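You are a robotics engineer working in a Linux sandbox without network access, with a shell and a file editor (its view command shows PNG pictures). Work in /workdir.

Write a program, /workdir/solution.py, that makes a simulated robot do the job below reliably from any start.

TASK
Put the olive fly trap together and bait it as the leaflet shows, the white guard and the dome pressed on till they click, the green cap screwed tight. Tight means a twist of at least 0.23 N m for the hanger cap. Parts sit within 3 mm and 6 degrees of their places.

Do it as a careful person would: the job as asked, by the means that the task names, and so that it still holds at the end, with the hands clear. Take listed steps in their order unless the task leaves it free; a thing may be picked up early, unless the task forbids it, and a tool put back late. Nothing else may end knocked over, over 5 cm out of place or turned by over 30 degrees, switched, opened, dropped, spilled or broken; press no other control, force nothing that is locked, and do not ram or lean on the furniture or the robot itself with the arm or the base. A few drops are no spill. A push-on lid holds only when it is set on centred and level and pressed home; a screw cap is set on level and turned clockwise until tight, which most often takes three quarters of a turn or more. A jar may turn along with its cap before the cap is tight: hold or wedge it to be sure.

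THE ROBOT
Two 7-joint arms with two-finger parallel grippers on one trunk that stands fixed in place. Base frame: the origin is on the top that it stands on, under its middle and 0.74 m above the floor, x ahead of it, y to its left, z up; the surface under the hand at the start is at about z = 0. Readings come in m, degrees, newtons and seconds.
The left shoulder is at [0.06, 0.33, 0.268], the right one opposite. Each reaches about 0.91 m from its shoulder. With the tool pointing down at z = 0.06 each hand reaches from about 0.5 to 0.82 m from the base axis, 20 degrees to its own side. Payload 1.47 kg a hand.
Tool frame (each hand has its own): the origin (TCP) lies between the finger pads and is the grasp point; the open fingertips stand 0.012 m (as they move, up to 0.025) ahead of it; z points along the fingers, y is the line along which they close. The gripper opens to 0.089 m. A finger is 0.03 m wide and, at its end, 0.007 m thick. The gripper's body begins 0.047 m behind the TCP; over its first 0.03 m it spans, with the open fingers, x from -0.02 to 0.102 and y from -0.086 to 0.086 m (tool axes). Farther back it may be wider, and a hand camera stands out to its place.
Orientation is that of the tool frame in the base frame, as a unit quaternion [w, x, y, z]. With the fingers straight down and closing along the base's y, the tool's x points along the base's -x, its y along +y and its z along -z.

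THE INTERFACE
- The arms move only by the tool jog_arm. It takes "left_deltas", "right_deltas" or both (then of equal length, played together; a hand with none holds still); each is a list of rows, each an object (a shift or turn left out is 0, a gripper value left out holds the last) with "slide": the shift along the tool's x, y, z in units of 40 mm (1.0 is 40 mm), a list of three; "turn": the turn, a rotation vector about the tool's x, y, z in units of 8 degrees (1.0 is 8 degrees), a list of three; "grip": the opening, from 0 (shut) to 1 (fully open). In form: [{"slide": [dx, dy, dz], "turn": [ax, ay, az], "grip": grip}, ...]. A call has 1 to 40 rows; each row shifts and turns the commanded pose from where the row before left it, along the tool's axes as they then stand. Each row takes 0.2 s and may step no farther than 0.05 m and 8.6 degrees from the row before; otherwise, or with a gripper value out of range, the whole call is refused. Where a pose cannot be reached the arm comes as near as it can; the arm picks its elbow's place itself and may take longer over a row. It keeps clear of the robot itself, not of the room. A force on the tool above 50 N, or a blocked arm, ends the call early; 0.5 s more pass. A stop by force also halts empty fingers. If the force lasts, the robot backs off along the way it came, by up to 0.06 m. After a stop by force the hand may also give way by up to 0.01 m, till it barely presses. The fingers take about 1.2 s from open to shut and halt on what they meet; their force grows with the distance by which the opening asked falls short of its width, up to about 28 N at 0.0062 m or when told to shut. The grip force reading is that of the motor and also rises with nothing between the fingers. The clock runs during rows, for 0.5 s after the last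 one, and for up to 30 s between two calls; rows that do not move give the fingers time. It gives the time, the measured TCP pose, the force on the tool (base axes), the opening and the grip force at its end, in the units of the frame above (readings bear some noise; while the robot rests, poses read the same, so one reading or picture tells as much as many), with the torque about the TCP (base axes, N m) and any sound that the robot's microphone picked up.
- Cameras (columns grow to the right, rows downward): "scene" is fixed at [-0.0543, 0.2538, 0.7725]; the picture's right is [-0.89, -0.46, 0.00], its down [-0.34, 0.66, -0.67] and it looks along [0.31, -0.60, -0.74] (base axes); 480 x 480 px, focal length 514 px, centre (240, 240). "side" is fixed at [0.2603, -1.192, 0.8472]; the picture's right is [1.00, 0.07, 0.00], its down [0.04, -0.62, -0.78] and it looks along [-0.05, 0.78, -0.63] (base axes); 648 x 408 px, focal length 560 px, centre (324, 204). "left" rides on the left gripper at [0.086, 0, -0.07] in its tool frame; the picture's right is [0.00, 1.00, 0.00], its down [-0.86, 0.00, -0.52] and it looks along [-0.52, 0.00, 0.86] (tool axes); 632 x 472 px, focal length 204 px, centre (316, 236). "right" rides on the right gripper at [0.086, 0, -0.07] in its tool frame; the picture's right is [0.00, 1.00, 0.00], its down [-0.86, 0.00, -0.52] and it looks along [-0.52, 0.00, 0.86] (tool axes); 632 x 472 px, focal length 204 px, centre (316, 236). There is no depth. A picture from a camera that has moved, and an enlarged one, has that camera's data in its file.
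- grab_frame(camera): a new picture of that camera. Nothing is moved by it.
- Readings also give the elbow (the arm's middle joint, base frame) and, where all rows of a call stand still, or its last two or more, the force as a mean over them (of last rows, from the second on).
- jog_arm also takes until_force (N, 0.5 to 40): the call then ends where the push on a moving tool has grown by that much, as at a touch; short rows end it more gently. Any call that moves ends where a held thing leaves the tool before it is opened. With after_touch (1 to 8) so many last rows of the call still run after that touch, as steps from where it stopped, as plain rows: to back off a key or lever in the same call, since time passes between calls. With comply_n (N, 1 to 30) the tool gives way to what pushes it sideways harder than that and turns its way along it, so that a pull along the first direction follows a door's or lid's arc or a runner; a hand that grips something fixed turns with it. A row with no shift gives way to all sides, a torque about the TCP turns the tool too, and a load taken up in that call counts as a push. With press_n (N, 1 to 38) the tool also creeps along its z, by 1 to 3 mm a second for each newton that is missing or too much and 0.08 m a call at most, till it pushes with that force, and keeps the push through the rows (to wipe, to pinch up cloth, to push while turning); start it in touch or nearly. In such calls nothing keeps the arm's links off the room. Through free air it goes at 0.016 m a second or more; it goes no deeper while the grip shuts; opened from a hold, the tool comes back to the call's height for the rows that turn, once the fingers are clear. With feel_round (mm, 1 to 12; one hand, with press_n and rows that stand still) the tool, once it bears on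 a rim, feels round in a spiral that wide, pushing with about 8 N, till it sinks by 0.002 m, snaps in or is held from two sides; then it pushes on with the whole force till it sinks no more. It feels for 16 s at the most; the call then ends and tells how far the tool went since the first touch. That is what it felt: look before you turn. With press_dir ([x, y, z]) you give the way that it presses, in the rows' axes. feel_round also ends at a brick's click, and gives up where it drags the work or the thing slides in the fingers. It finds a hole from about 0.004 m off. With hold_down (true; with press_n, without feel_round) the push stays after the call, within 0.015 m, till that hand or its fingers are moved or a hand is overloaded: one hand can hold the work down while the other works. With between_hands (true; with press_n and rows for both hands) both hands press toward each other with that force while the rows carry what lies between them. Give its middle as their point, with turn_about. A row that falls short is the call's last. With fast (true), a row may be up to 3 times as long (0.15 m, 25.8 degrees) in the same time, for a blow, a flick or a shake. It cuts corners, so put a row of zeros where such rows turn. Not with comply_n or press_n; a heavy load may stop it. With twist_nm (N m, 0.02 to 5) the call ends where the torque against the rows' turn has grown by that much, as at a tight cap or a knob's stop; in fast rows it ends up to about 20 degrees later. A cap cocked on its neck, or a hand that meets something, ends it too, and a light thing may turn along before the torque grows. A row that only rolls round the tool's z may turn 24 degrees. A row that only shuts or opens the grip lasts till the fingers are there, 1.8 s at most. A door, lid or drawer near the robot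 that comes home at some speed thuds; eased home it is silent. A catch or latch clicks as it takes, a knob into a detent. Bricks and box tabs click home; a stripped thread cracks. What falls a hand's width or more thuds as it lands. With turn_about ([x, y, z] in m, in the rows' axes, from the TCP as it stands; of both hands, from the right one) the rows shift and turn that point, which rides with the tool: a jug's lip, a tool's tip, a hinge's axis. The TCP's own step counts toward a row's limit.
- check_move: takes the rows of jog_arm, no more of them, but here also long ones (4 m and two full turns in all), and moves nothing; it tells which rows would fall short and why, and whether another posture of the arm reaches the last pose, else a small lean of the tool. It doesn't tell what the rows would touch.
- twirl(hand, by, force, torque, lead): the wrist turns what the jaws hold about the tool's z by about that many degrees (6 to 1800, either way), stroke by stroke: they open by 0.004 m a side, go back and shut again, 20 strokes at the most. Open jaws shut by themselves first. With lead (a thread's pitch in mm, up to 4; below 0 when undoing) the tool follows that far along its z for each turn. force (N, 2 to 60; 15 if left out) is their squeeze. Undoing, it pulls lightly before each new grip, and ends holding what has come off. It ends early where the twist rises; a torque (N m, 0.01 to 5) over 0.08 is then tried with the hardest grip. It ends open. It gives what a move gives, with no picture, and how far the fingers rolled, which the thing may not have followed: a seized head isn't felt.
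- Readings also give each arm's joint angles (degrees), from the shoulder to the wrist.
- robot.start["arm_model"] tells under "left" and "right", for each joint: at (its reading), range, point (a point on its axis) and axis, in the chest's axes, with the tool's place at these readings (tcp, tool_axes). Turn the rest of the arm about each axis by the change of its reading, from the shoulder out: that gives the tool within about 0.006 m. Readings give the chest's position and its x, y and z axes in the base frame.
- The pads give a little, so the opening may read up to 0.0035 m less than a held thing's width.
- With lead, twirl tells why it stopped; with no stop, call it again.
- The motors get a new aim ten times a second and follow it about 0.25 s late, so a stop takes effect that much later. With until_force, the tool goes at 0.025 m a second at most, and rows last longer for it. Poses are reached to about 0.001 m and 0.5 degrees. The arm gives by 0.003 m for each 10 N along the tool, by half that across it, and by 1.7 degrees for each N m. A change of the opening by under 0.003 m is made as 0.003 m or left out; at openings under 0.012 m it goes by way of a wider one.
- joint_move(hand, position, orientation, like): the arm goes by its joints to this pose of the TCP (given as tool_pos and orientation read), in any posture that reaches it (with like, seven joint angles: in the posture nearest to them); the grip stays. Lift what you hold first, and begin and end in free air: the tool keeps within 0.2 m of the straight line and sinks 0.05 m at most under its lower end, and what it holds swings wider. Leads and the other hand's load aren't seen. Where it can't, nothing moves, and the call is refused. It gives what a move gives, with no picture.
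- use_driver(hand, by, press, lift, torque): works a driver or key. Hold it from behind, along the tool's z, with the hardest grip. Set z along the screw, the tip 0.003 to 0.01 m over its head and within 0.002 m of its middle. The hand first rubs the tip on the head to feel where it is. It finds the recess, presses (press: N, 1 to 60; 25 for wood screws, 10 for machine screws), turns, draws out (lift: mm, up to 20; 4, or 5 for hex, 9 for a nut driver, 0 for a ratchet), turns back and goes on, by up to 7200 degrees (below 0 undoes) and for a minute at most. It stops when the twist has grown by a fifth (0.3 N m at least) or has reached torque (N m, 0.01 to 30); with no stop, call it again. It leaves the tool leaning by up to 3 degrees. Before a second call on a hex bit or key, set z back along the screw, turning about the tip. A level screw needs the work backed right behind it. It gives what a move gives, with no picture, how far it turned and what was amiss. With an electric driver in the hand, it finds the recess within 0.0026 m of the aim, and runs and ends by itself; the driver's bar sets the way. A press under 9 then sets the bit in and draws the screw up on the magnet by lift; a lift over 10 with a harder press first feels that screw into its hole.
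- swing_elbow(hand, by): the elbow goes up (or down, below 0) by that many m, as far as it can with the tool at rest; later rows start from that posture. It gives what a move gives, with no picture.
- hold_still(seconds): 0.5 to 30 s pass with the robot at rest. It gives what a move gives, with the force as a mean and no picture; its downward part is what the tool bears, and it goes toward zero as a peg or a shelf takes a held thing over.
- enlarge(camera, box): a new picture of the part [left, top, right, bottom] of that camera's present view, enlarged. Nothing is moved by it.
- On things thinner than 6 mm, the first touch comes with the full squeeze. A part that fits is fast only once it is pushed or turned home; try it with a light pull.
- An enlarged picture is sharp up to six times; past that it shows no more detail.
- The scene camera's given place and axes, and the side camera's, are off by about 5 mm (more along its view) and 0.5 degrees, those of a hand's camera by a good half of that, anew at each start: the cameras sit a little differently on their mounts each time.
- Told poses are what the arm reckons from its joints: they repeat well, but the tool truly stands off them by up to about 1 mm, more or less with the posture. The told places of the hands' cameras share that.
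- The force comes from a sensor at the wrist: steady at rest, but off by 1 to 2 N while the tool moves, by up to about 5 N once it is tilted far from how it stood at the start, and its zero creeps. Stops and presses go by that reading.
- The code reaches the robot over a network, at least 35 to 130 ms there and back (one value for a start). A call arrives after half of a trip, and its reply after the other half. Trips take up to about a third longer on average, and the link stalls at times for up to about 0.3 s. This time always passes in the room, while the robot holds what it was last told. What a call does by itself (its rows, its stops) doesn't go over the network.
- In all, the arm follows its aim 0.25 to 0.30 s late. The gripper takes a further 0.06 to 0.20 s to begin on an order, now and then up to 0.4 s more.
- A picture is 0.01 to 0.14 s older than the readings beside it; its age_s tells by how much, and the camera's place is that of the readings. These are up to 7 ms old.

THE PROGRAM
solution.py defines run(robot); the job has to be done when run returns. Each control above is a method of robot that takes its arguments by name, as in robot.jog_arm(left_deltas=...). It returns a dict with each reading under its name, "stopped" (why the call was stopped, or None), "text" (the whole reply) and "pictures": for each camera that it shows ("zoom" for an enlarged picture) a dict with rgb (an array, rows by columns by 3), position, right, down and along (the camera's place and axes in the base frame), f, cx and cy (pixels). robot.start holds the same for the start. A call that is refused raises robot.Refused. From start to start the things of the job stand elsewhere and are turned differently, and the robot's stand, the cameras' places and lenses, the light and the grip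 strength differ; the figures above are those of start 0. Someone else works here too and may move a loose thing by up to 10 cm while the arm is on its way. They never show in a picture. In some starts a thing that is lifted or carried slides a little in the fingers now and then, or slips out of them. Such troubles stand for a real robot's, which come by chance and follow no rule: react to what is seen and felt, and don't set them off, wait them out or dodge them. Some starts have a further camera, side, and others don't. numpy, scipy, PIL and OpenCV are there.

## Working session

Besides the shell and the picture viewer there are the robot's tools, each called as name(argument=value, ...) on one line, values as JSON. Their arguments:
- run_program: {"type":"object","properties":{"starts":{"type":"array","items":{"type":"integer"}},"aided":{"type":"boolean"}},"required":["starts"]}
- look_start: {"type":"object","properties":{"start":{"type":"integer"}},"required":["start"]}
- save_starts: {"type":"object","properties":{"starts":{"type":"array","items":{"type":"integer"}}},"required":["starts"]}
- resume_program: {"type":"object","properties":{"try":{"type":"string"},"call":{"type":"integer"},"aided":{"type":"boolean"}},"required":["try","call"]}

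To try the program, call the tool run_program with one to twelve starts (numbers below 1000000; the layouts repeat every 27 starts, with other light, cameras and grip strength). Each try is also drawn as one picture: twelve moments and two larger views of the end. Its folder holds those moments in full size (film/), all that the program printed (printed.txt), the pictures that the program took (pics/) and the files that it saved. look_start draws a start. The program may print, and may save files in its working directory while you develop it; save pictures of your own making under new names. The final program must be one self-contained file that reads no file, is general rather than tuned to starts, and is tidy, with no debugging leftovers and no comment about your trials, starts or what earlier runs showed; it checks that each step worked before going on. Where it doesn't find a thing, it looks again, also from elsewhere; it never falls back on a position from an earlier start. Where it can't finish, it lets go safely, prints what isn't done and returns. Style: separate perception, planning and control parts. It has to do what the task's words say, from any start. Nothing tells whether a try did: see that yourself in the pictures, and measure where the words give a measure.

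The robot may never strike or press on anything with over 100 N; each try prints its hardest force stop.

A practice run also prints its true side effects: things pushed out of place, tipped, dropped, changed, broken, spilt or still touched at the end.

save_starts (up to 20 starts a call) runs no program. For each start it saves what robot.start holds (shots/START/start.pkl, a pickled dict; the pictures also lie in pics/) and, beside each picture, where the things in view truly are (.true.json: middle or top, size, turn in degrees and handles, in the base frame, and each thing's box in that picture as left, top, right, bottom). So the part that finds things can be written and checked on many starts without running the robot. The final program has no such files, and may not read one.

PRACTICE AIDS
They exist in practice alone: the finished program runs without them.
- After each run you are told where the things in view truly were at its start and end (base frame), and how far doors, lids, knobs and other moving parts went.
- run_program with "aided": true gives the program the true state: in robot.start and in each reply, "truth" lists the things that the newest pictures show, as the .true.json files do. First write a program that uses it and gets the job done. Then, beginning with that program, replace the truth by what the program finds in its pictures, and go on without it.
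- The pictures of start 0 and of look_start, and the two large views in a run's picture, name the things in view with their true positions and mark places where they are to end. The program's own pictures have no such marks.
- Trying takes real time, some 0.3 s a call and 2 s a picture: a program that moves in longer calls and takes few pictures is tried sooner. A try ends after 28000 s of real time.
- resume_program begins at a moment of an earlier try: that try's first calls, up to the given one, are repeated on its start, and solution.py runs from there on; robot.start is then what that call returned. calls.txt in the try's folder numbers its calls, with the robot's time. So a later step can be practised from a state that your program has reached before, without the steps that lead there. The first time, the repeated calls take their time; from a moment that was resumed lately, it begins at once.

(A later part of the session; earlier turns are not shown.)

```bash
cd /workdir; ls; wc -l src/*; cat mk.sh; cat src/f_job.py
```

```text
__pycache__
dev
ev.sh
mk.sh
mk_truth.sh
mont.py
p1.py
p2.py
p3.py
p4.py
p5.py
p6.py
p7.py
p8.py
pics
q1.py
q2.py
q3.py
q4.py
q5.py
rect.py
runs
shots
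show.sh
solution.py
src
src_old
start0
t1.py
t2.py
t3.py
t4.py
tru.py
v
   201 src/a_geometry.py
   247 src/b_things.py
   519 src/c_perception.py
   402 src/d_planning.py
   140 src/e_control.py
   476 src/f_job.py
  1985 total
cat src/a_geometry.py src/b_things.py src/c_perception.py src/d_planning.py src/e_control.py src/f_job.py $1 > solution.py
python -m py_compile solution.py && (python -m pyflakes solution.py 2>/dev/null; true)


# ======================================================================================
# The job
# ======================================================================================

TRIES = 16
TIGHT, TIGHT_ENOUGH = 0.33, 0.27
NUDGES = [(0, 0), (0, 0), (0.8, 0), (-0.8, 0), (0, 0.8), (0, -0.8), (1.6, 0), (-1.6, 0)]


class Step:
    """A part and its seat, which lies `across` from the middle of the base.

    The heights are those of the part's lower end over the table: where it meets what takes it (entry), where
    the hand aims to leave it (aim), the highest at which it has found its way in (accept), and its last (home).
    """

    def __init__(self, thing, across, entry, aim, accept, home):
        self.thing, self.shape, self.seat = thing, thing.shape, pose([across, 0.0, home], np.eye(3))
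        self.entry, self.aim, self.accept, self.home = entry, aim, accept, home
        self.fastened = self.shape not in (GUARD, DOME, CAP)
        self.tried, self.returns = [], 0


class Job:
    """The steps of the leaflet, each checked before the next."""

    def __init__(self, robot):
        start = robot.start
        chest = pose(start["chest position"], np.array(start["chest axes"]).T)
        arms = {hand: Arm(start["arm_model"][hand], chest) for hand in HANDS}
        self.world = world = World()
        self.control = Control(robot)
        self.planner = Planner(arms, world)
        self.eyes = Eyes(robot, self.control, arms, world)
        self.hand = self.load = None
        self.steps = [Step(world.tablets[0], RING_SEAT, 0.010, 0.002, 0.0083, BOWL_FLOOR),
                      Step(world.tablets[1], -RING_SEAT, 0.010, 0.002, 0.0083, BOWL_FLOOR),
                      Step(world.guard, 0.0, 0.042, 0.030, 0.0375, 0.033),
                      Step(world.dome, 0.0, 0.042, 0.027, 0.0345, 0.030),
                      Step(world.cage, 0.0, 0.138, 0.101, 0.112, 0.104),
                      Step(world.lure, 0.0, 0.151, 0.120, 0.135, 0.108),
                      Step(world.cap, 0.0, 0.141, 0.128, 0.1345, 0.126)]

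    @property
    def step(self):
        return self.steps[0]

    @property
    def tool(self):
        return self.control.tool(self.hand)

    def run(self):
        try:
            self.retry("looking the table over", self.survey)
            while self.steps:
                self.retry(self.step.shape.name, self.mount)
                self.steps.pop(0)
        except Trouble as trouble:
            print(f"Stopped: {trouble}. Not done: {', '.join(step.shape.name for step in self.steps)}.")
        self.withdraw()
        if not self.steps:
            print("The trap is put together and baited.")

    def retry(self, name, action):
        """Repeats an action till it reports that it is done."""
        for _ in range(TRIES):
            try:
                if action():
                    return
            except Setback as setback:
                print(f"{name}: {setback}")
                self.regain()
        raise Trouble(f"{name} did not work out")

    def mount(self):
        """One go at the present step. False if something only got to a better place on the table."""
        step = self.step
        if step.thing.seat is not None:
            self.come_back()
            if step.fastened:
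                return True
        elif not self.bring():
            return False
        if step.shape is CAP:
            self.screw_tight()
        if self.load:
            self.let_go(0.0045 if step.shape is TABLET else 0.012)
        if not step.fastened:
            self.press_home()
        self.control.follow(self.hand, [at_height(self.tool, step.home + step.shape.top + 0.055)], 0.012)
        if not self.eyes.sits(self.hand, step.thing, 0.003):
            raise Setback("it does not show in its place")
        return True

    # ---- getting about ----

    def way_to(self, goal, then=(), opening=None):
        """A route to a pose that the robot can follow, as well as the poses after it; or None."""
        path = self.planner.route(self.hand, self.tool, goal, opening or self.control.opening(self.hand), self.load)
        return path if path and self.control.can_follow(self.hand, [*path, *then]) else None

    def travel(self, goal):
        """Takes a route to a pose. False if there is none."""
        path = self.way_to(goal)
        if path:
            self.control.follow(self.hand, path)
        return bool(path)

    def swing(self, goal):
        """Goes to a pose by the joints, which brings the elbow on top. False if the way is not free."""
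        hand, control = self.hand, self.control
        posture = self.planner.posture(hand, goal)
        return (self.planner.sweep_is_free(hand, control.joints(hand), posture, control.opening(hand))
                and control.take_posture(hand, goal, posture))

    def leap(self, goal):
        """Swings the empty hand to a high pose if that takes quite another posture, by way of easier poses if need be."""
        hand, control = self.hand, self.control
        posture = self.planner.posture(hand, goal)
        alike = np.abs(control.joints(hand) - posture)[:3].max() < 20
        if self.load or alike or not self.planner.sweep_is_free(hand, posture, posture, control.opening(hand)):
            return False
        self.lift_to(max(TRAVEL_HEIGHT, goal[2, 3] - 0.1))
        for way_point in (self.planner.drawn_in(hand, self.tool), self.planner.drawn_in(hand, goal)):
            if self.swing(goal):
                return True
            if not self.swing(way_point) and self.travel(way_point):
                self.swing(way_point)
        return self.swing(goal)

    def reach(self, goal):
        """Goes to a pose one way or the other. False if there is no way."""
        return self.leap(goal) or self.travel(goal)

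    def rest(self):
        if self.hand:
            goal = self.planner.lookouts(self.hand)[0]
            if not self.reach(goal):
                self.lift_to(0.33)
                if not self.control.take_posture(self.hand, goal, self.planner.posture(self.hand, goal)):
                    raise Setback("the arm finds no way back")
            self.leap(goal)
            self.hand = None

    def use(self, hand):
        """One hand works at a time, while the other rests."""
        if hand != self.hand:
            self.rest()
            self.hand = hand

    def lift_to(self, z):
        for goal in (z, (z + self.tool[2, 3]) / 2):
            if goal > self.tool[2, 3] + 0.002 and self.control.can_follow(self.hand, [at_height(self.tool, goal)]):
                self.control.rise(self.hand, goal - self.tool[2, 3])
                return

    def back_off(self):
        """Draws the empty hand away from the table: along its fingers where it can, then straight up."""
        path = [shifted(self.tool, -APPROACH * self.tool[:3, 2])]
        if self.tool[2, 3] < TRAVEL_HEIGHT - 0.05 and self.planner.route(self.hand, path[0], raised(path[0], 0.01), 0.05):
            if self.control.can_follow(self.hand, path):
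                self.control.follow(self.hand, path, 0.015)
        self.lift_to(max(TRAVEL_HEIGHT, self.world.trap_top() + 0.05))

    def regain(self):
        """After a setback: notes what was lost, and gets the hand into free air."""
        if self.hand is None:
            return
        try:
            if self.load and self.load.thing.seat is not None:
                self.let_go(0.008)
            elif self.load and not self.control.held[self.hand]:
                self.world.lose(self.load.thing, self.tool[:3, 3])
                self.load = None
            if self.load:
                self.control.rise(self.hand, 0.015)
            else:
                self.back_off()
        except Setback as setback:
            print(f"backing off: {setback}")

    def withdraw(self):
        """Puts down what is held and takes the hands clear."""
        for _ in range(4):
            try:
                if self.load:
                    self.set_down()
                self.rest()
                return
            except Setback as setback:
                print(f"withdrawing: {setback}")
                self.regain()

    # ---- looking ----

    def survey(self):
        """Takes both arms to their places of rest, and from there has each look over its half of the table."""
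        for self.hand in HANDS:
            self.lift_to(0.35)
        self.hand = None
        waiting = sorted(HANDS, key=lambda hand: -abs(self.control.tool(hand)[1, 3]))
        for hand in waiting * 2:
            goal = self.planner.lookouts(hand)[0]
            if hand in waiting and self.control.take_posture(hand, goal, self.planner.posture(hand, goal)):
                waiting.remove(hand)
        if waiting:
            raise Setback("the arms find no way to their places of rest")
        shots = []
        for hand in HANDS:
            self.use(hand)
            self.control.open(hand, FULL_OPENING)
            shots += [self.eyes.shoot(hand) for lookout in self.planner.lookouts(hand) if self.reach(lookout)]
        self.eyes.take_stock(shots)
        return True

    def missing(self):
        return [thing for thing in self.world.loose() if thing.frame is None and not (self.load and thing is self.load.thing)]

    def find_missing(self):
        """Looks from one place after another till it is known where all parts are."""
        for hand in [self.hand] if self.load else sorted(HANDS, key=lambda hand: hand != self.hand):
            if not self.missing():
                return
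            self.use(hand)
            self.lift_to(0.27)
            places = [thing.last_place * [1, 1, 0] for thing in self.missing() if thing.last_place is not None]
            near = [tool for place in places for tool in self.planner.viewpoints(hand, place, 0.27, back=0.03)[:3]]
            for lookout in near + self.planner.lookouts(hand)[::-1] + self.planner.further_lookouts(hand):
                if self.missing() and self.reach(lookout):
                    self.eyes.glance(hand, self.load)
        for thing in (self.world.base, self.step.thing):
            if thing in self.missing():
                raise Setback(f"the {thing.shape.name} is nowhere to be seen")

    # ---- taking and leaving things ----

    def bring(self):
        """Takes a part and puts it on its seat. False if something only got to a better place on the table."""
        step = self.step
        if not self.load or self.world.base in self.missing():
            self.find_missing()
        if not self.load:
            self.take_something()
        if self.load.thing is step.thing and self.insert():
            self.world.mount(step.thing, step.seat)
            return True
        self.set_down()
        return False

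    def trap_stands_badly(self):
        """Whether the trap had better be moved before the next steps. That is easiest while the base is bare."""
        moves = sum(thing is self.world.base for thing, _ in self.step.tried)
        bare = len(self.world.trap()) == 1
        cost = max(min(self.planner.seating_costs(step.thing, step.seat).values()) for step in self.steps[:1 + bare])
        return cost > (1.2 if bare else 4.0) + 2 * moves or len(self.step.tried) > 6 and not moves

    def take_something(self):
        """Picks up the step's part; or the trap, if that stands badly; or what keeps the hands from the part."""
        part = self.step.thing
        for thing in [self.world.base] * self.trap_stands_badly() + [part] + self.world.neighbours(part):
            for grasp in self.grasps_for(thing):
                path = self.way_to_grasp(grasp)
                if path:
                    return self.pick(thing, grasp, path)
        raise Setback("no hand can take it where it is")

    def grasps_for(self, thing):
        """Grasps in the order in which to try them: first those that lead straight to the seat, last those like ones tried before."""
        step, planner = self.step, self.planner

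        def ranked(grasps, count):
            before = [grasp for tried, grasp in step.tried if tried is thing]
            grasps = sorted((grasp._replace(cost=grasp.cost + 0.8 * sum(are_alike(grasp, other) for other in before)) for grasp in grasps),
                            key=lambda grasp: grasp.cost)[:count]
            return sorted(grasps, key=lambda grasp: (grasp.cost // 2, grasp.hand != grasps[0].hand))

        if thing.shape is TABLET and self.world.in_bowl(thing, thing.middle):
            yield from ranked(planner.bowl_grasps(thing), 4)
            return
        if thing is step.thing:
            yield from ranked([grasp for grasp in planner.seating_grasps(thing, step.seat) if grasp.cost < 3.0 + len(step.tried)], 12)
        yield from ranked(planner.staging_grasps(thing), 60)

    def way_to_grasp(self, grasp):
        """Gets the hand ready, and returns its route to a pose above the grasp; None if the robot cannot carry the grasp out."""
        self.use(grasp.hand)
        entry = shifted(grasp.tool, APPROACH * grasp.way_out)
        above = at_height(entry, max(TRAVEL_HEIGHT, entry[2, 3]))
        self.leap(above)
        return self.way_to(above, [entry, grasp.tool], grasp.opening) or self.way_to(entry, [grasp.tool], grasp.opening)

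    def pick(self, thing, grasp, path):
        """Comes up to a thing, looking again on the way, and grips it."""
        hand, control, was = self.hand, self.control, thing.frame
        control.open(hand, grasp.opening)
        control.follow(hand, path)
        if self.eyes.glance(hand):
            raise Setback("things are not where they were")
        self.step.tried.append((thing, grasp))
        clear = max(0.035, (thing.middle[2] + thing.shape.top / 2 + 0.04 - grasp.tool[2, 3]) / grasp.way_out[2])
        entry, hover = (shifted(grasp.tool, length * grasp.way_out) for length in (APPROACH, min(clear, APPROACH)))
        control.follow(hand, [follow_thing(tool, was, thing) for tool in (entry, hover)])
        if self.eyes.watch(hand, thing):
            raise Setback("it is not where it was")
        control.follow(hand, [follow_thing(shifted(hover, -0.005 * grasp.way_out), was, thing)])
        if control.feel_down(hand, follow_thing(grasp.tool, was, thing), stride=0.004):
            raise Setback("the fingers met something")
        self.eyes.refine(hand, thing)
        goal = follow_thing(grasp.tool, was, thing)
        if np.linalg.norm(goal[:3, 3] - self.tool[:3, 3]) > 0.0008:
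            control.follow(hand, [goal])
        if not control.shut(hand, grasp.width):
            control.open(hand, max(grasp.opening, control.opening(hand) + 0.008))
            raise Setback("the fingers did not close on it as they should")
        self.load = Load(thing, hold_of(thing, self.tool), grasp.width)
        self.world.place(thing, None)

    def let_go(self, spare):
        """Opens the fingers. A part that is on the trap has told by its place in the hand where the trap is."""
        load, base = self.load, self.world.base
        if load.thing.seat is not None:
            self.world.place(base, shifted(base.frame, (self.tool @ load.hold - load.thing.frame)[:3, 3] * [1, 1, 0]))
        self.load = None
        self.control.open(self.hand, load.width + spare)

    def review_load(self):
        self.load = self.load._replace(hold=self.eyes.hold(self.hand, self.load))

    def choose_set_down(self):
        """A pose that leaves what is held on the table, upright if that can be done, and the route to just above it."""
        load, step = self.load, self.step
        takers = HANDS
        if load.thing is step.thing and self.world.base.frame is not None:
            takers = [hand for hand, cost in self.planner.seating_costs(step.thing, step.seat).items() if cost < 3] or HANDS
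        grasps = [grasp for thing, grasp in step.tried if thing is load.thing]
        upright = float(np.clip(upright_lean(load.hold), *LEAN_RANGE))
        leans = [upright] * load.thing.shape.stays_up(upright - upright_lean(load.hold)) + [attitude(grasps[-1].tool)[1]]
        for lean in leans:
            spots = self.planner.set_downs(self.hand, load, lean, self.tool[:3, 3], [grasp.tool[:3, 3] for grasp in grasps], takers)
            for _, tool in spots[:90:3]:
                path = self.way_to(raised(tool, 0.015), [tool])
                if path:
                    return tool, path
        raise Setback("there is no spot to put it down on")

    def set_down(self):
        """Leaves what is held on a free spot of the table."""
        hand, thing = self.hand, self.load.thing
        tool, path = self.choose_set_down()
        self.control.follow(hand, path)
        self.review_load()
        yaw, lean = attitude(tool)
        if abs(upright_lean(self.load.hold) - lean) < 25:
            lean = np.clip(upright_lean(self.load.hold), LEAN_RANGE[0] - 2, LEAN_RANGE[1] + 2)
        self.control.follow(hand, [pose(self.tool[:3, 3], tool_axes(yaw, lean))])
        self.control.feel_down(hand, raised(self.tool, -0.03))
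        self.world.place(thing, thing.shape.settled(self.tool @ self.load.hold))
        self.let_go(0.012)
        self.back_off()

    # ---- putting things together ----

    def line_up(self):
        """Brings what is held over its seat, and returns the pose that would seat it; None if that cannot be done."""
        hand, step, planner = self.hand, self.step, self.planner
        above = self.world.trap_top() + 0.012 - step.home
        for _ in range(4):
            placings = [tool for _, tool in planner.placings(hand, self.load, step.seat)[:8]]
            tool = next((tool for tool in placings if self.way_to(raised(tool, above), [tool])), None)
            if tool is None:
                return None
            stops = planner.beside(hand, self.load, raised(tool, above)) if step.shape is DOME else [raised(tool, above)]
            if not any(map(self.reach, stops)):
                return None
            self.review_load()
            if not self.eyes.watch(hand, self.world.base, self.load):
                yaw = attitude(tool)[0]
                tool = min((tool for _, tool in planner.placings(hand, self.load, step.seat)),
                           key=lambda tool: abs(wrap(attitude(tool)[0] - yaw)), default=None)
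                if tool is not None:
                    self.control.follow(hand, [raised(tool, above)], 0.012)
                return tool
            if self.world.base.frame is None:
                break
        raise Setback("the trap is not where it was")

    def insert(self):
        """Lowers what is held into its seat, feeling for the way in. False if that does not work the way it is held."""
        hand, step = self.hand, self.step
        for nudge in NUDGES:
            tool = self.line_up()
            if tool is None:
                return False
            tool = shifted(tool, tool[:3, :2] @ nudge * [0.001, 0.001, 0])
            for height, stride in ((step.entry + 0.006, 0.004), (step.entry + 0.002, 0.002), (step.aim, 0.002)):
                if self.control.feel_down(hand, raised(tool, height - step.home), stride=stride):
                    break
            if (self.tool @ self.load.hold)[2, 3] < step.accept:
                return True
            self.control.rise(hand, 0.01)
        return False

    def come_back(self):
        """Returns to the trap after a setback, from another side each time, and makes sure that the part is still on it."""
        step, world = self.step, self.world
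        self.find_missing()
        costs = self.planner.seating_costs(step.thing, step.seat)
        self.use(min(HANDS, key=lambda hand: costs[hand]))
        self.control.open(self.hand, 0.065)
        step.returns += 1
        lookouts = self.planner.viewpoints(self.hand, world.base.frame[:3, 3], world.trap_top() + 0.08)
        if not any(map(self.reach, lookouts[step.returns % 3:] + lookouts)):
            raise Setback("there is no way back to the trap")
        if self.eyes.watch(self.hand, world.base):
            raise Setback("the trap is not where it was")
        stuck = not step.fastened and step.shape is not CAP and step.returns % 3 == 0
        if stuck or not self.eyes.sits(self.hand, step.thing, 0.003 if step.fastened else 0.008):
            step.thing.seat, step.fastened = None, step.shape not in (GUARD, DOME, CAP)
            self.eyes.watch(self.hand, step.thing)
            raise Setback("it has to be put on again")

    def press_home(self):
        """Presses the part on the trap down with the fingertips, till it clicks."""
        hand, step, opening = self.hand, self.step, 0.025
        top = step.home + step.shape.height + fingertip_reach(opening)
        goal = pose([*step.thing.frame[:2, 3], top], tool_axes(attitude(self.tool)[0]))
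        self.control.follow(hand, [at_height(self.tool, top + 0.014)], 0.012)
        self.control.open(hand, opening)
        self.control.follow(hand, [raised(goal, 0.01)])
        if not self.control.feel_down(hand, raised(goal, -0.004), force=3) or self.tool[2, 3] > top + 0.006:
            raise Setback("it does not lie ready to be pressed")
        step.fastened = self.control.press_till_click(hand)
        if not step.fastened:
            raise Setback("it did not click")

    def grip_cap(self, z):
        """Grips the cap on the trap anew, turned back as far as there is room, with the TCP at this height."""
        hand, cap, width = self.hand, self.step.thing, 2 * CAP.grip_radius
        if self.load:
            self.let_go(0.011)
        goal = pose([*cap.frame[:2, 3], z], tool_axes(attitude(self.tool)[0]))
        self.control.follow(hand, [at_height(goal, max(z, self.tool[2, 3]) + 0.006)])
        self.control.roll(hand, self.planner.roll_range(hand, goal, self.control.joints(hand))[0] - 0.01, 22)
        self.control.feel_down(hand, pose(goal[:3, 3], tool_axes(attitude(self.tool)[0])), stride=0.004)
        if not self.control.shut(hand, width):
            self.control.open(hand, width + 0.012)
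            raise Setback("the cap is not between the fingers")
        self.load = Load(cap, pose([0, 0, self.tool[2, 3] - self.step.home], tool_axes(0)), width)

    def screw_tight(self):
        """Runs the cap down its thread, then tightens it with the palm on its loop, which keeps the trap from turning along."""
        hand, step, control = self.hand, self.step, self.control
        for _ in range(8):
            stroke = self.planner.roll_range(hand, self.tool, control.joints(hand))[1] if self.load else 0.0
            if stroke > 10 and control.roll(hand, stroke, 16, press_n=11, twist_nm=0.11):
                break
            self.grip_cap(step.home + CAP.grip_height + 0.003 + fingertip_reach(2 * CAP.grip_radius))
        palm_on_loop = step.home + CAP.top - PALM_DEPTH
        for force in (30, 36, 36):
            self.grip_cap(palm_on_loop + 0.001)
            control.bear(hand, force)
            slack, twists = control.twist(hand), []
            while len(twists) < 2 or len(twists) < 10 and min(twists[-2:]) < TIGHT:
                control.bear(hand, force, 5.0)
                twists.append(control.twist(hand) - max(slack, 0.0))
            step.fastened = np.mean(twists[-2:]) > TIGHT_ENOUGH and self.tool[2, 3] < palm_on_loop + 0.002
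            if step.fastened:
                print(f"The cap took a twist of {np.mean(twists[-2:]):.2f} N m.")
                return
        raise Setback("it is not down and tight")


def run(robot):
    Job(robot).run()
```

```bash
cd /workdir; cat src/a_geometry.py src/b_things.py
```

```text
"""Puts the olive fly trap together: tablets, bee guard, dome, lure cage, scent lure, hanger cap.

Parts of this file: geometry (what the things and the robot look like), perception (where
things are), planning (how to get there), control (moving and feeling), and the job itself.
Lengths are in metres and angles in degrees unless a name says otherwise.
"""
from collections import namedtuple

import cv2
import numpy as np
from scipy import ndimage
from scipy.spatial.transform import Rotation

# ======================================================================================
# Geometry
# ======================================================================================

HANDS = ("left", "right")
UP = np.array([0.0, 0.0, 1.0])
FULL_OPENING, PALM_DEPTH = 0.089, 0.047
HAND_CAMERA = np.array([0.086, 0.0, -0.07])


class Setback(Exception):
    """Something did not go as planned; the step can be tried again."""


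class Trouble(Exception):
    """A step cannot be done."""


def unit(v):
    v = np.asarray(v, float)
    return v / np.maximum(np.linalg.norm(v, axis=-1, keepdims=True), 1e-12)


def turn(axis, degrees):
    return Rotation.from_rotvec(unit(axis) * np.radians(degrees)).as_matrix()


def angle_between(a, b):
    return float(np.degrees(np.arccos(np.clip(unit(a) @ unit(b), -1.0, 1.0))))


def wrap(degrees, period=360.0):
    return (degrees + period / 2) % period - period / 2


def heading(v):
    return float(np.degrees(np.arctan2(v[1], v[0])))


def level_direction(degrees):
    return np.array([np.cos(np.radians(degrees)), np.sin(np.radians(degrees)), 0.0])


def pose(position, axes):
    frame = np.eye(4)
    frame[:3, :3], frame[:3, 3] = axes, position
    return frame


def carry(frame, points):
    return np.asarray(points) @ frame[:3, :3].T + frame[:3, 3]


def shifted(frame, shift):
    return pose(frame[:3, 3] + shift, frame[:3, :3])


def tool_axes(yaw, lean=0.0):
    """Fingers down, the camera on the side opposite to `yaw`; a positive lean lowers the camera."""
    return turn(UP, yaw) @ np.diag([-1.0, 1.0, -1.0]) @ turn([0, 1, 0], -lean)


def attitude(tool):
    """The yaw and lean of a tool pose, as `tool_axes` takes them."""
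    yaw = heading(tool[:3, 1]) - 90
    return yaw, float(np.degrees(np.arctan2(tool[:3, 2] @ level_direction(yaw), -tool[2, 2])))


def apart(a, b):
    """The level distance between two poses."""
    return float(np.linalg.norm(a[:2, 3] - b[:2, 3]))


def axes_along(axis, across=None):
    """Right-handed axes whose z is `axis`, with x as near to `across` as it can be."""
    z = unit(axis)
    across = np.eye(3)[np.argmin(np.abs(z))] if across is None else across
    x = unit(across - (across @ z) * z)
    return np.column_stack([x, np.cross(z, x), z])


def fingertip_reach(opening):
    """How far the fingertips stand ahead of the TCP; they swing forward as they shut."""
    return float(np.sqrt(0.0547 ** 2 - (opening / 2 - 0.0095) ** 2) - 0.0297)


def gripper_spheres(opening):
    """The gripper as spheres (x, y, z, radius) in the tool frame."""
    tip, half = fingertip_reach(opening), opening / 2
    spheres = []
    for side in (-1, 1):
        spheres += [(x, side * (half + 0.0033), tip - z, 0.0035)
                    for x in (-0.0125, -0.004, 0.004, 0.0125) for z in (0.0035, 0.012, 0.022, 0.035)]
        spheres += [(x, side * (half + 0.008), tip - z, 0.005) for x in (-0.004, 0.004) for z in (0.014, 0.024, 0.034)]
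        spheres += [(0, side * (half + 0.010), tip - 0.048, 0.014), (0, side * (half + 0.025), tip - 0.062, 0.013),
                    (0, side * (0.044 + 0.72 * half), -0.050 - 0.45 * half, 0.012)]
        spheres += [(0.005, side * 0.026, -0.075, 0.030), (0.005, side * 0.020, -0.108, 0.036)]
    spheres += [(0.005, 0, -0.075, 0.028), (0, 0, -0.145, 0.045), (-0.043, 0, -0.093, 0.021), (-0.043, 0, -0.115, 0.021),
                (0.092, 0, -0.083, 0.021), (0.062, 0, -0.108, 0.014)]
    return np.array(spheres)


class Arm:
    """Kinematics of one arm, for many postures at once."""

    def __init__(self, model, chest):
        self.at = np.array(model["at"], float)
        self.low, self.high = np.array(model["range"], float).T
        self.points = carry(chest, model["point"])
        self.axes = unit(np.array(model["axis"]) @ chest[:3, :3].T)
        x, _, z = np.array(model["tool_axes"]) @ chest[:3, :3].T
        y = unit(np.cross(z, x))
        self.tool = pose(carry(chest, model["tcp"]), np.column_stack([np.cross(y, unit(z)), y, unit(z)]))
        self.shoulder = self.points[0]
        self.sense = float(np.sign(self.axes[0, 2]))
        self._skew = np.array([np.cross(np.eye(3), axis) for axis in self.axes])
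        self._links, self._centres, self.radii = self._link_spheres()

    def _link_spheres(self):
        p, a = self.points, self.sense * self.axes
        forearm = unit(a[4] * np.sign(a[4] @ (p[4] - p[3])))
        tool_z = self.tool[:3, 2]
        table = [(0, p[0] - 0.09 * UP, 0.050), (0, p[0] - 0.03 * UP - 0.02 * a[1], 0.058), (0, p[0] - 0.015 * a[1], 0.058),
                 (1, p[0] + 0.06 * a[1], 0.058), (1, 0.7 * p[0] + 0.3 * p[2] + 0.05 * a[1], 0.055),
                 (1, 0.45 * p[0] + 0.55 * p[2] + 0.01 * a[1], 0.052), (2, 0.2 * p[0] + 0.8 * p[2], 0.055),
                 (2, p[3] + 0.01 * a[3], 0.058), (3, p[3] - 0.06 * a[3], 0.055),
                 (3, p[4] - 0.27 * forearm - 0.04 * a[3], 0.060), (3, p[4] - 0.21 * forearm, 0.052),
                 (4, p[4] - 0.14 * forearm, 0.052), (4, p[4] - 0.07 * forearm, 0.065),
                 (4, p[4] + 0.04 * a[5], 0.052), (4, p[4] - 0.04 * a[5], 0.052),
                 (5, p[6] - 0.095 * tool_z, 0.050), (5, p[6] - 0.04 * tool_z, 0.046)]
        links, centres, radii = zip(*table)
        return np.array(links), np.array(centres), np.array(radii)

    def _chain(self, postures):
        angles = np.radians(np.atleast_2d(postures) - self.at)[..., None, None]
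        turns = np.eye(3) + np.sin(angles) * self._skew + (1 - np.cos(angles)) * (self._skew @ self._skew)
        chain = np.tile(np.eye(4), turns.shape[:2] + (1, 1))
        chain[..., :3, :3] = turns
        chain[..., :3, 3] = self.points - np.einsum("njab,jb->nja", turns, self.points)
        for joint in range(1, 7):
            chain[:, joint] = chain[:, joint - 1] @ chain[:, joint]
        return chain

    def tool_poses(self, postures):
        return self._chain(postures)[:, 6] @ self.tool

    def link_centres(self, postures):
        chain = self._chain(postures)[:, self._links]
        return np.einsum("nkab,kb->nka", chain[..., :3, :3], self._centres) + chain[..., :3, 3]

    def solve(self, goals, seeds, rounds=30):
        """Postures near the seeds that reach the goals, and whether each does. Joint 3 is kept still."""
        q = np.array(np.broadcast_to(seeds, (len(goals), 7)), float)
        weights = np.array([1, 1, 0.02, 1, 1, 1, 1.0])
        for _ in range(rounds + 1):
            chain = self._chain(q)
            tool = chain[:, 6] @ self.tool
            shift = goals[:, :3, 3] - tool[:, :3, 3]
            twist = Rotation.from_matrix(goals[:, :3, :3] @ tool[:, :3, :3].transpose(0, 2, 1)).as_rotvec()
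            error = np.concatenate([shift, 0.2 * twist], axis=1)
            reached = np.linalg.norm(error, axis=1) < 3e-4
            if reached.all():
                break
            axes = np.einsum("njab,jb->nja", chain[..., :3, :3], self.axes)
            points = np.einsum("njab,jb->nja", chain[..., :3, :3], self.points) + chain[..., :3, 3]
            slopes = np.concatenate([np.cross(axes, tool[:, None, :3, 3] - points), 0.2 * axes], axis=2) * weights[:, None]
            normal = slopes.transpose(0, 2, 1) @ slopes + 1e-4 * np.eye(6)
            step = np.degrees(weights * (slopes @ np.linalg.solve(normal, error[..., None]))[..., 0])
            q += step * np.minimum(1.0, 25.0 / np.maximum(np.abs(step).max(axis=1, keepdims=True), 1e-9))
        return q, reached

    def upright_postures(self, goals):
        """Postures with the elbow on top that reach the goals, and whether each does."""
        wrists = goals[:, :3, 3] - 0.25 * goals[:, :3, 2] - self.shoulder
        seeds = np.tile([0.0, -30.0, 0.0, 125.0, 0.0, 85.0, 0.0], (len(goals), 1))
        seeds[:, 0] = self.sense * np.degrees(np.arctan2(wrists[:, 1], wrists[:, 0]))
        offset = self.tool_poses(seeds)[:, :3, :3].transpose(0, 2, 1) @ goals[:, :3, :3]
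        roll = np.degrees(np.arctan2(offset[:, 1, 0] - offset[:, 0, 1], offset[:, 0, 0] + offset[:, 1, 1]))
        seeds[:, 6] = roll * np.sign(self.axes[6] @ self.tool[:3, 2])
        q, reached = self.solve(goals, seeds, rounds=40)
        q[:, [0, 4, 6]] = wrap(q[:, [0, 4, 6]])
        return q, reached

    def slack(self, postures):
        """The least distance of each joint from the ends of its range."""
        return np.minimum(postures - self.low, self.high - postures)




class Shape:
    """A round part. All sizes are given in mm; heights count from its lower end.

    section: its outline (radius, height), from the axis below round to the axis above.
    hull: the same for keeping clear of it, where that differs.
    face: the same for the part of it that stands out in pictures, where that differs.
    grip: the radius at which it is taken from above, and the height of the fingertips then.
    waist: the radius and height at which it is taken to be moved on the table.
    lying_tilt: how far it leans when it has fallen over; None if it does not fall over.
    rights_from: how far it may lean and still fall on its feet when it is let go.
    reversible: both its ends are alike.
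    """

    def __init__(self, name, colour, section, grip, waist, hull=None, face=None, lying_tilt=90.0, rights_from=3.0, reversible=False):
        self.name, self.colour, self.reversible = name, colour, reversible
        self.lying_tilt, self.rights_from = lying_tilt, rights_from
        self.section = np.array(section) / 1000
        self.hull = np.array(hull or section) / 1000
        self.face = np.array(face or hull or section) / 1000
        self.grip_radius, self.grip_height = np.array(grip) / 1000
        self.waist_radius, self.waist_height = np.array(waist) / 1000
        self.radius, self.height = self.section.max(axis=0)
        self.top = self.hull[:, 1].max()
        self.middle = np.array([0.0, 0.0, self.height / 2])
        self.extent = float(np.linalg.norm(self.hull - self.middle[1:], axis=1).max())
        around = np.radians(np.arange(0, 360, 22.5 if self.radius > 0.03 else 45))
        self.skin = np.array([(r * np.cos(a), r * np.sin(a), z) for r, z in self.hull[1:-1] for a in around])

    def lying_axis(self, bearing):
        return np.cos(np.radians(self.lying_tilt)) * UP + np.sin(np.radians(self.lying_tilt)) * level_direction(bearing)

    @property
    def lying_axes(self):
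        """Directions of its axis that give all the silhouettes which the part can have when it lies."""
        if self.lying_tilt is None:
            return []
        return [self.lying_axis(bearing) for bearing in range(0, 180 if self.lying_tilt == 90 else 360, 15)]

    def distance(self, points, outline):
        """Signed distance of points, given in the part's own frame, from one of its outlines."""
        flat = np.stack([np.hypot(points[..., 0], points[..., 1]), points[..., 2]], axis=-1)[..., None, :]
        starts, spans = outline[:-1], np.diff(outline, axis=0)
        offsets = flat - starts
        share = np.clip((offsets * spans).sum(-1) / (spans ** 2).sum(-1), 0, 1)
        distance = np.linalg.norm(offsets - share[..., None] * spans, axis=-1).min(-1)
        level = (starts[:, 1] > flat[..., 1]) != (outline[1:, 1] > flat[..., 1])
        within = (offsets[..., 0] * spans[:, 1] - offsets[..., 1] * spans[:, 0]) * spans[:, 1] < 0
        return np.where((level & within).sum(-1) % 2 == 1, -distance, distance)

    def first_hit(self, eye, points, outline):
        """How far along the way from the eye to each point the part is met (1: at the point); infinite where it is not."""
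        rays = points - eye
        slopes = rays[:, :2] / np.where(np.abs(rays[:, 2:]) < 1e-6, 1e-6, rays[:, 2:])
        (radii, heights), (flares, rises) = outline[:-1].T, np.diff(outline, axis=0).T
        offsets = eye[:2] + (heights - eye[2])[:, None] * slopes[:, None]
        drifts = rises[:, None] * slopes[:, None]
        a, b, c = (drifts ** 2).sum(-1) - flares ** 2, (offsets * drifts).sum(-1) - radii * flares, (offsets ** 2).sum(-1) - radii ** 2
        with np.errstate(invalid="ignore", divide="ignore"):
            shares = (np.multiply.outer([-1, 1], np.sqrt(b * b - a * c)) - b) / a
            ways = (heights + shares * rises - eye[2]) / np.where(np.abs(rays[:, 2:]) < 1e-6, 1e-6, rays[:, 2:])
        return np.where((shares >= 0) & (shares <= 1) & (ways > 0), ways, np.inf).min(axis=(0, 2))

    def silhouette(self, eye):
        """Points on the part's silhouette as it is seen from `eye`, and the direction outward at each."""
        spacing = max(0.002, self.radius / 14)
        corners, points, tangents = self.face[self.face[:, 1] <= self.height], [], []
        for (r, z), (next_r, next_z) in zip(corners[1:], corners[2:]):
            around = np.linspace(0, 2 * np.pi, int(2 * np.pi * r / spacing), endpoint=False)
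            points.append(np.column_stack([r * np.cos(around), r * np.sin(around), np.full(len(around), z)]))
            tangents.append(np.cross(UP, points[-1]))
            grazing = (r + (next_r - r) / (next_z - z) * (eye[2] - z)) / max(np.hypot(*eye[:2]), 1e-6) if next_z != z else 2
            for bearing in heading(eye) + np.degrees(np.arccos(grazing)) * np.array([-1, 1]) if abs(grazing) < 1 else ():
                first, last = r * level_direction(bearing) + z * UP, next_r * level_direction(bearing) + next_z * UP
                points.append(np.linspace(first, last, int(np.linalg.norm(last - first) / spacing) + 2)[1:-1])
                tangents.append(np.tile(last - first, (len(points[-1]), 1)))
        points = np.vstack(points)
        normals = unit(np.cross(np.vstack(tangents), points - eye))
        ahead, behind = (np.isinf(self.first_hit(eye, points + side * normals, self.face)) for side in (0.0002, -0.0002))
        return points[ahead != behind], np.where(ahead[:, None], normals, -normals)[ahead != behind]

    def resting(self, place, axis, across=None):
        """The frame of the part on the table with its middle over `place`."""
        axis = unit(axis)
        lowest = (self.section[:, 1] * axis[2] - self.section[:, 0] * np.hypot(axis[0], axis[1])).min()
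        origin = np.array([place[0], place[1], 0.0]) - self.height / 2 * axis
        return pose([origin[0], origin[1], -lowest], axes_along(axis, across))

    def stays_up(self, tilt):
        """Whether the part ends on its feet when it is let go on the table at this tilt."""
        return bool(abs(tilt) <= self.rights_from)

    def settled(self, frame):
        """The frame in which the part comes to rest when it is let go on the table."""
        axis = frame[:3, 2]
        stands = self.lying_tilt is None or angle_between(axis, UP) < self.rights_from + 10
        return self.resting(carry(frame, self.middle), UP if stands else self.lying_axis(heading(axis)), frame[:3, 0])


BASE = Shape("base", "yellow", [(0, 0), (60, 0), (63.6, 36), (60.6, 36), (56, 4), (24.5, 4), (16.5, 42), (0, 42)],
             grip=(17.5, 34), waist=(17.5, 38), lying_tilt=None)
TABLET = Shape("tablet", "brown", [(0, 0), (9.7, 0), (10.3, 0.7), (10.3, 18.9), (9.5, 19.8), (0, 19.8)],
               grip=(10.5, 13), waist=(10.5, 13), rights_from=27, reversible=True)
GUARD = Shape("bee guard", "white", [(0, 0), (21.1, 0), (21.1, 13.6), (0, 13.6)], grip=(21, 3), waist=(21, 8), rights_from=60,
              face=[(0, 13), (21.1, 13), (21.1, 13.6), (0, 13.6)])
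DOME = Shape("dome", "white", [(0, 0), (67.3, 0), (67.3, 8.5), (63.3, 11), (56.3, 61.4), (47.4, 74.3), (19.3, 89), (19.3, 107.5), (0, 107.5)],
             grip=(19.3, 91), waist=(19.3, 100), lying_tilt=None)
CAGE = Shape("lure cage", "green", [(0, 0), (13, 0), (13, 34), (18, 34), (18, 36.6), (13, 36.6), (13, 46.7), (0, 46.7)],
             grip=(13, 38.5), waist=(18, 35.5), lying_tilt=81.6)
LURE = Shape("scent lure", "red", [(0, 0), (8.1, 0), (8.1, 50.8), (7.4, 51.7), (0, 51.7)], grip=(8, 34), waist=(8, 36), reversible=True)
CAP = Shape("hanger cap", "green", [(0, 0), (25.1, 0), (25.1, 38), (0, 38)], grip=(25, 12), waist=(25, 24), rights_from=18,
            hull=[(0, 0), (25.1, 0), (25.1, 38), (14, 38), (14, 58), (6, 65), (0, 65)])

RING_SEAT, RING_HEIGHT, BOWL_FLOOR = 0.041, 0.009, 0.004


class Thing:
    """A part and where it is believed to be. `seat` is its frame on the base once it is mounted."""

    def __init__(self, shape):
        self.shape = shape
        self.frame = self.seat = self.last_place = None

    @property
    def middle(self):
        return carry(self.frame, self.shape.middle)

    @property
    def tilt(self):
        return angle_between(self.frame[:3, 2], UP)

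    def distance(self, points, within=0.05):
        """Distance of points from the thing: exact up to `within`, a lower bound beyond."""
        distance = np.linalg.norm(points - self.middle, axis=-1) - self.shape.extent
        near = distance < within
        local = (points[near] - self.frame[:3, 3]) @ self.frame[:3, :3]
        distance[near] = self.shape.distance(local, self.shape.hull)
        return distance


class World:
    """The parts, and the leaflet and boxes that stand behind them."""

    ACROSS = np.arange(-1.1, 1.1, 0.01)
    LEAFLET_WIDTH, LEAFLET_HEIGHT, LEAFLET_DEPTH, LEAFLET_LEAN = 0.42, 0.28, 0.22, np.radians(24)
    BOX_WIDTH, BOX_HEIGHT = 0.36, 0.08

    def __init__(self):
        self.base = Thing(BASE)
        self.tablets = [Thing(TABLET), Thing(TABLET)]
        self.guard, self.dome, self.cage, self.lure, self.cap = map(Thing, (GUARD, DOME, CAGE, LURE, CAP))
        self.things = [self.base, self.dome, self.cap, self.cage, self.lure, self.guard, *self.tablets]
        self.leaflet_front = np.full(len(self.ACROSS), np.inf)
        self.box_front = np.full(len(self.ACROSS), np.inf)

    def known(self, skip=()):
        return [thing for thing in self.things if thing.frame is not None and thing not in skip]

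    def trap(self):
        """The base and all that is mounted on it."""
        return [self.base] + [thing for thing in self.things if thing.seat is not None]

    def loose(self):
        return [thing for thing in self.things if thing.seat is None]

    def neighbours(self, thing):
        """The loose things that stand close to a thing, the nearest first."""
        gaps = {other: other.distance(thing.middle[None], 0.2)[0] for other in self.known([thing]) if other.seat is None}
        return sorted((other for other in gaps if gaps[other] < thing.shape.extent + 0.07), key=gaps.get)

    def trap_top(self):
        return max([BASE.top] + [thing.seat[2, 3] + thing.shape.top for thing in self.trap()[1:]])

    def place(self, thing, frame):
        """Notes where a thing is, or that this is not known. What is mounted on the base goes with it."""
        thing.frame = frame
        for mounted in self.trap()[1:] if thing is self.base else ():
            mounted.frame = None if frame is None else frame @ mounted.seat

    def mount(self, thing, seat):
        thing.seat, thing.frame = seat, self.base.frame @ seat

    def lose(self, thing, last_place):
        self.place(thing, None)
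        thing.last_place = last_place

    def figure(self, thing):
        """What moves when a thing is moved, as (shape, frame in the thing's frame)."""
        return [(thing.shape, np.eye(4))] + [(part.shape, part.seat) for part in self.trap()[1:] if thing is self.base]

    def in_bowl(self, thing, place):
        """Whether a thing at this place would be inside the open base."""
        return (thing.shape.radius < 0.03 and self.base.frame is not None and self.dome.seat is None
                and np.hypot(*(place - self.base.frame[:3, 3])[:2]) < BASE.radius)

    def resting(self, thing, place, axis):
        return shifted(thing.shape.resting(place, axis), BOWL_FLOOR * UP * self.in_bowl(thing, place))

    def has_room_for(self, thing, frame):
        """Whether a thing could be there, for all else that is known to be on the table."""
        middle, girth = carry(frame, thing.shape.middle)[None], min(thing.shape.radius, thing.shape.height / 2)
        others = self.known(self.trap() if thing is self.base else [thing])
        return bool(min([self.backdrop_gap(middle, 0.0)[0]] + [other.distance(middle)[0] for other in others]) > 0.5 * girth)

    def handle(self, thing):
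        """The part by which a thing is lifted, and how high that part's lower end is on the thing."""
        for part in (self.dome, self.guard) if thing is self.base else ():
            if part.seat is not None:
                return part.shape, part.seat[2, 3]
        return thing.shape, 0.0

    @property
    def midline(self):
        """The y of the leaflet's middle, which is about that of the table."""
        stands = self.ACROSS[np.isfinite(self.leaflet_front)]
        return stands.mean() if len(stands) else 0.0

    def backdrop_gap(self, points, sideways=0.05):
        """Distance of points from the wall, the leaflet and the boxes, these taken as `sideways` wider than they are."""
        column = np.clip(np.round((points[..., 1] - self.ACROSS[0]) / 0.01).astype(int), 0, len(self.ACROSS) - 1)
        leaflet, boxes = (ndimage.minimum_filter1d(front, 1 + 2 * round(sideways / 0.01))[column] - points[..., 0]
                          for front in (self.leaflet_front, self.box_front))
        z = points[..., 2]
        leaflet = leaflet * np.cos(self.LEAFLET_LEAN) + z * np.sin(self.LEAFLET_LEAN)
        wall = min(self.leaflet_front.min(), 0.52) + self.LEAFLET_DEPTH - points[..., 0]
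        return np.min([np.maximum(leaflet, z - self.LEAFLET_HEIGHT), np.maximum(boxes, z - self.BOX_HEIGHT), wall], axis=0)

    def gap(self, points, skip=(), within=0.05):
        """Distance of points from all that stands on the table."""
        gap = self.backdrop_gap(points)
        for thing in self.known(skip):
            gap = np.minimum(gap, thing.distance(points, within))
        return gap


def mast_spheres():
    spheres = [(0, 0, z, 0.053) for z in (0.0, 0.03, 0.06)]
    spheres += [(x, y, 0.1, 0.02) for x in np.arange(-0.1, 0.07, 0.02) for y in (-0.02, 0.02)]
    spheres += [(-0.005 - 0.26 * (z - 0.11), 0, z, 0.025) for z in np.arange(0.12, 0.66, 0.03)]
    return np.array(spheres)


def column_spheres(arms):
    """The columns on which the arms stand."""
    return np.array([(*arm.shoulder[:2], z, radius) for arm in arms.values()
                     for z, radius in ((-0.01, 0.066), (0.04, 0.05), (0.08, 0.05), (0.12, 0.05), (0.16, 0.05))])
```

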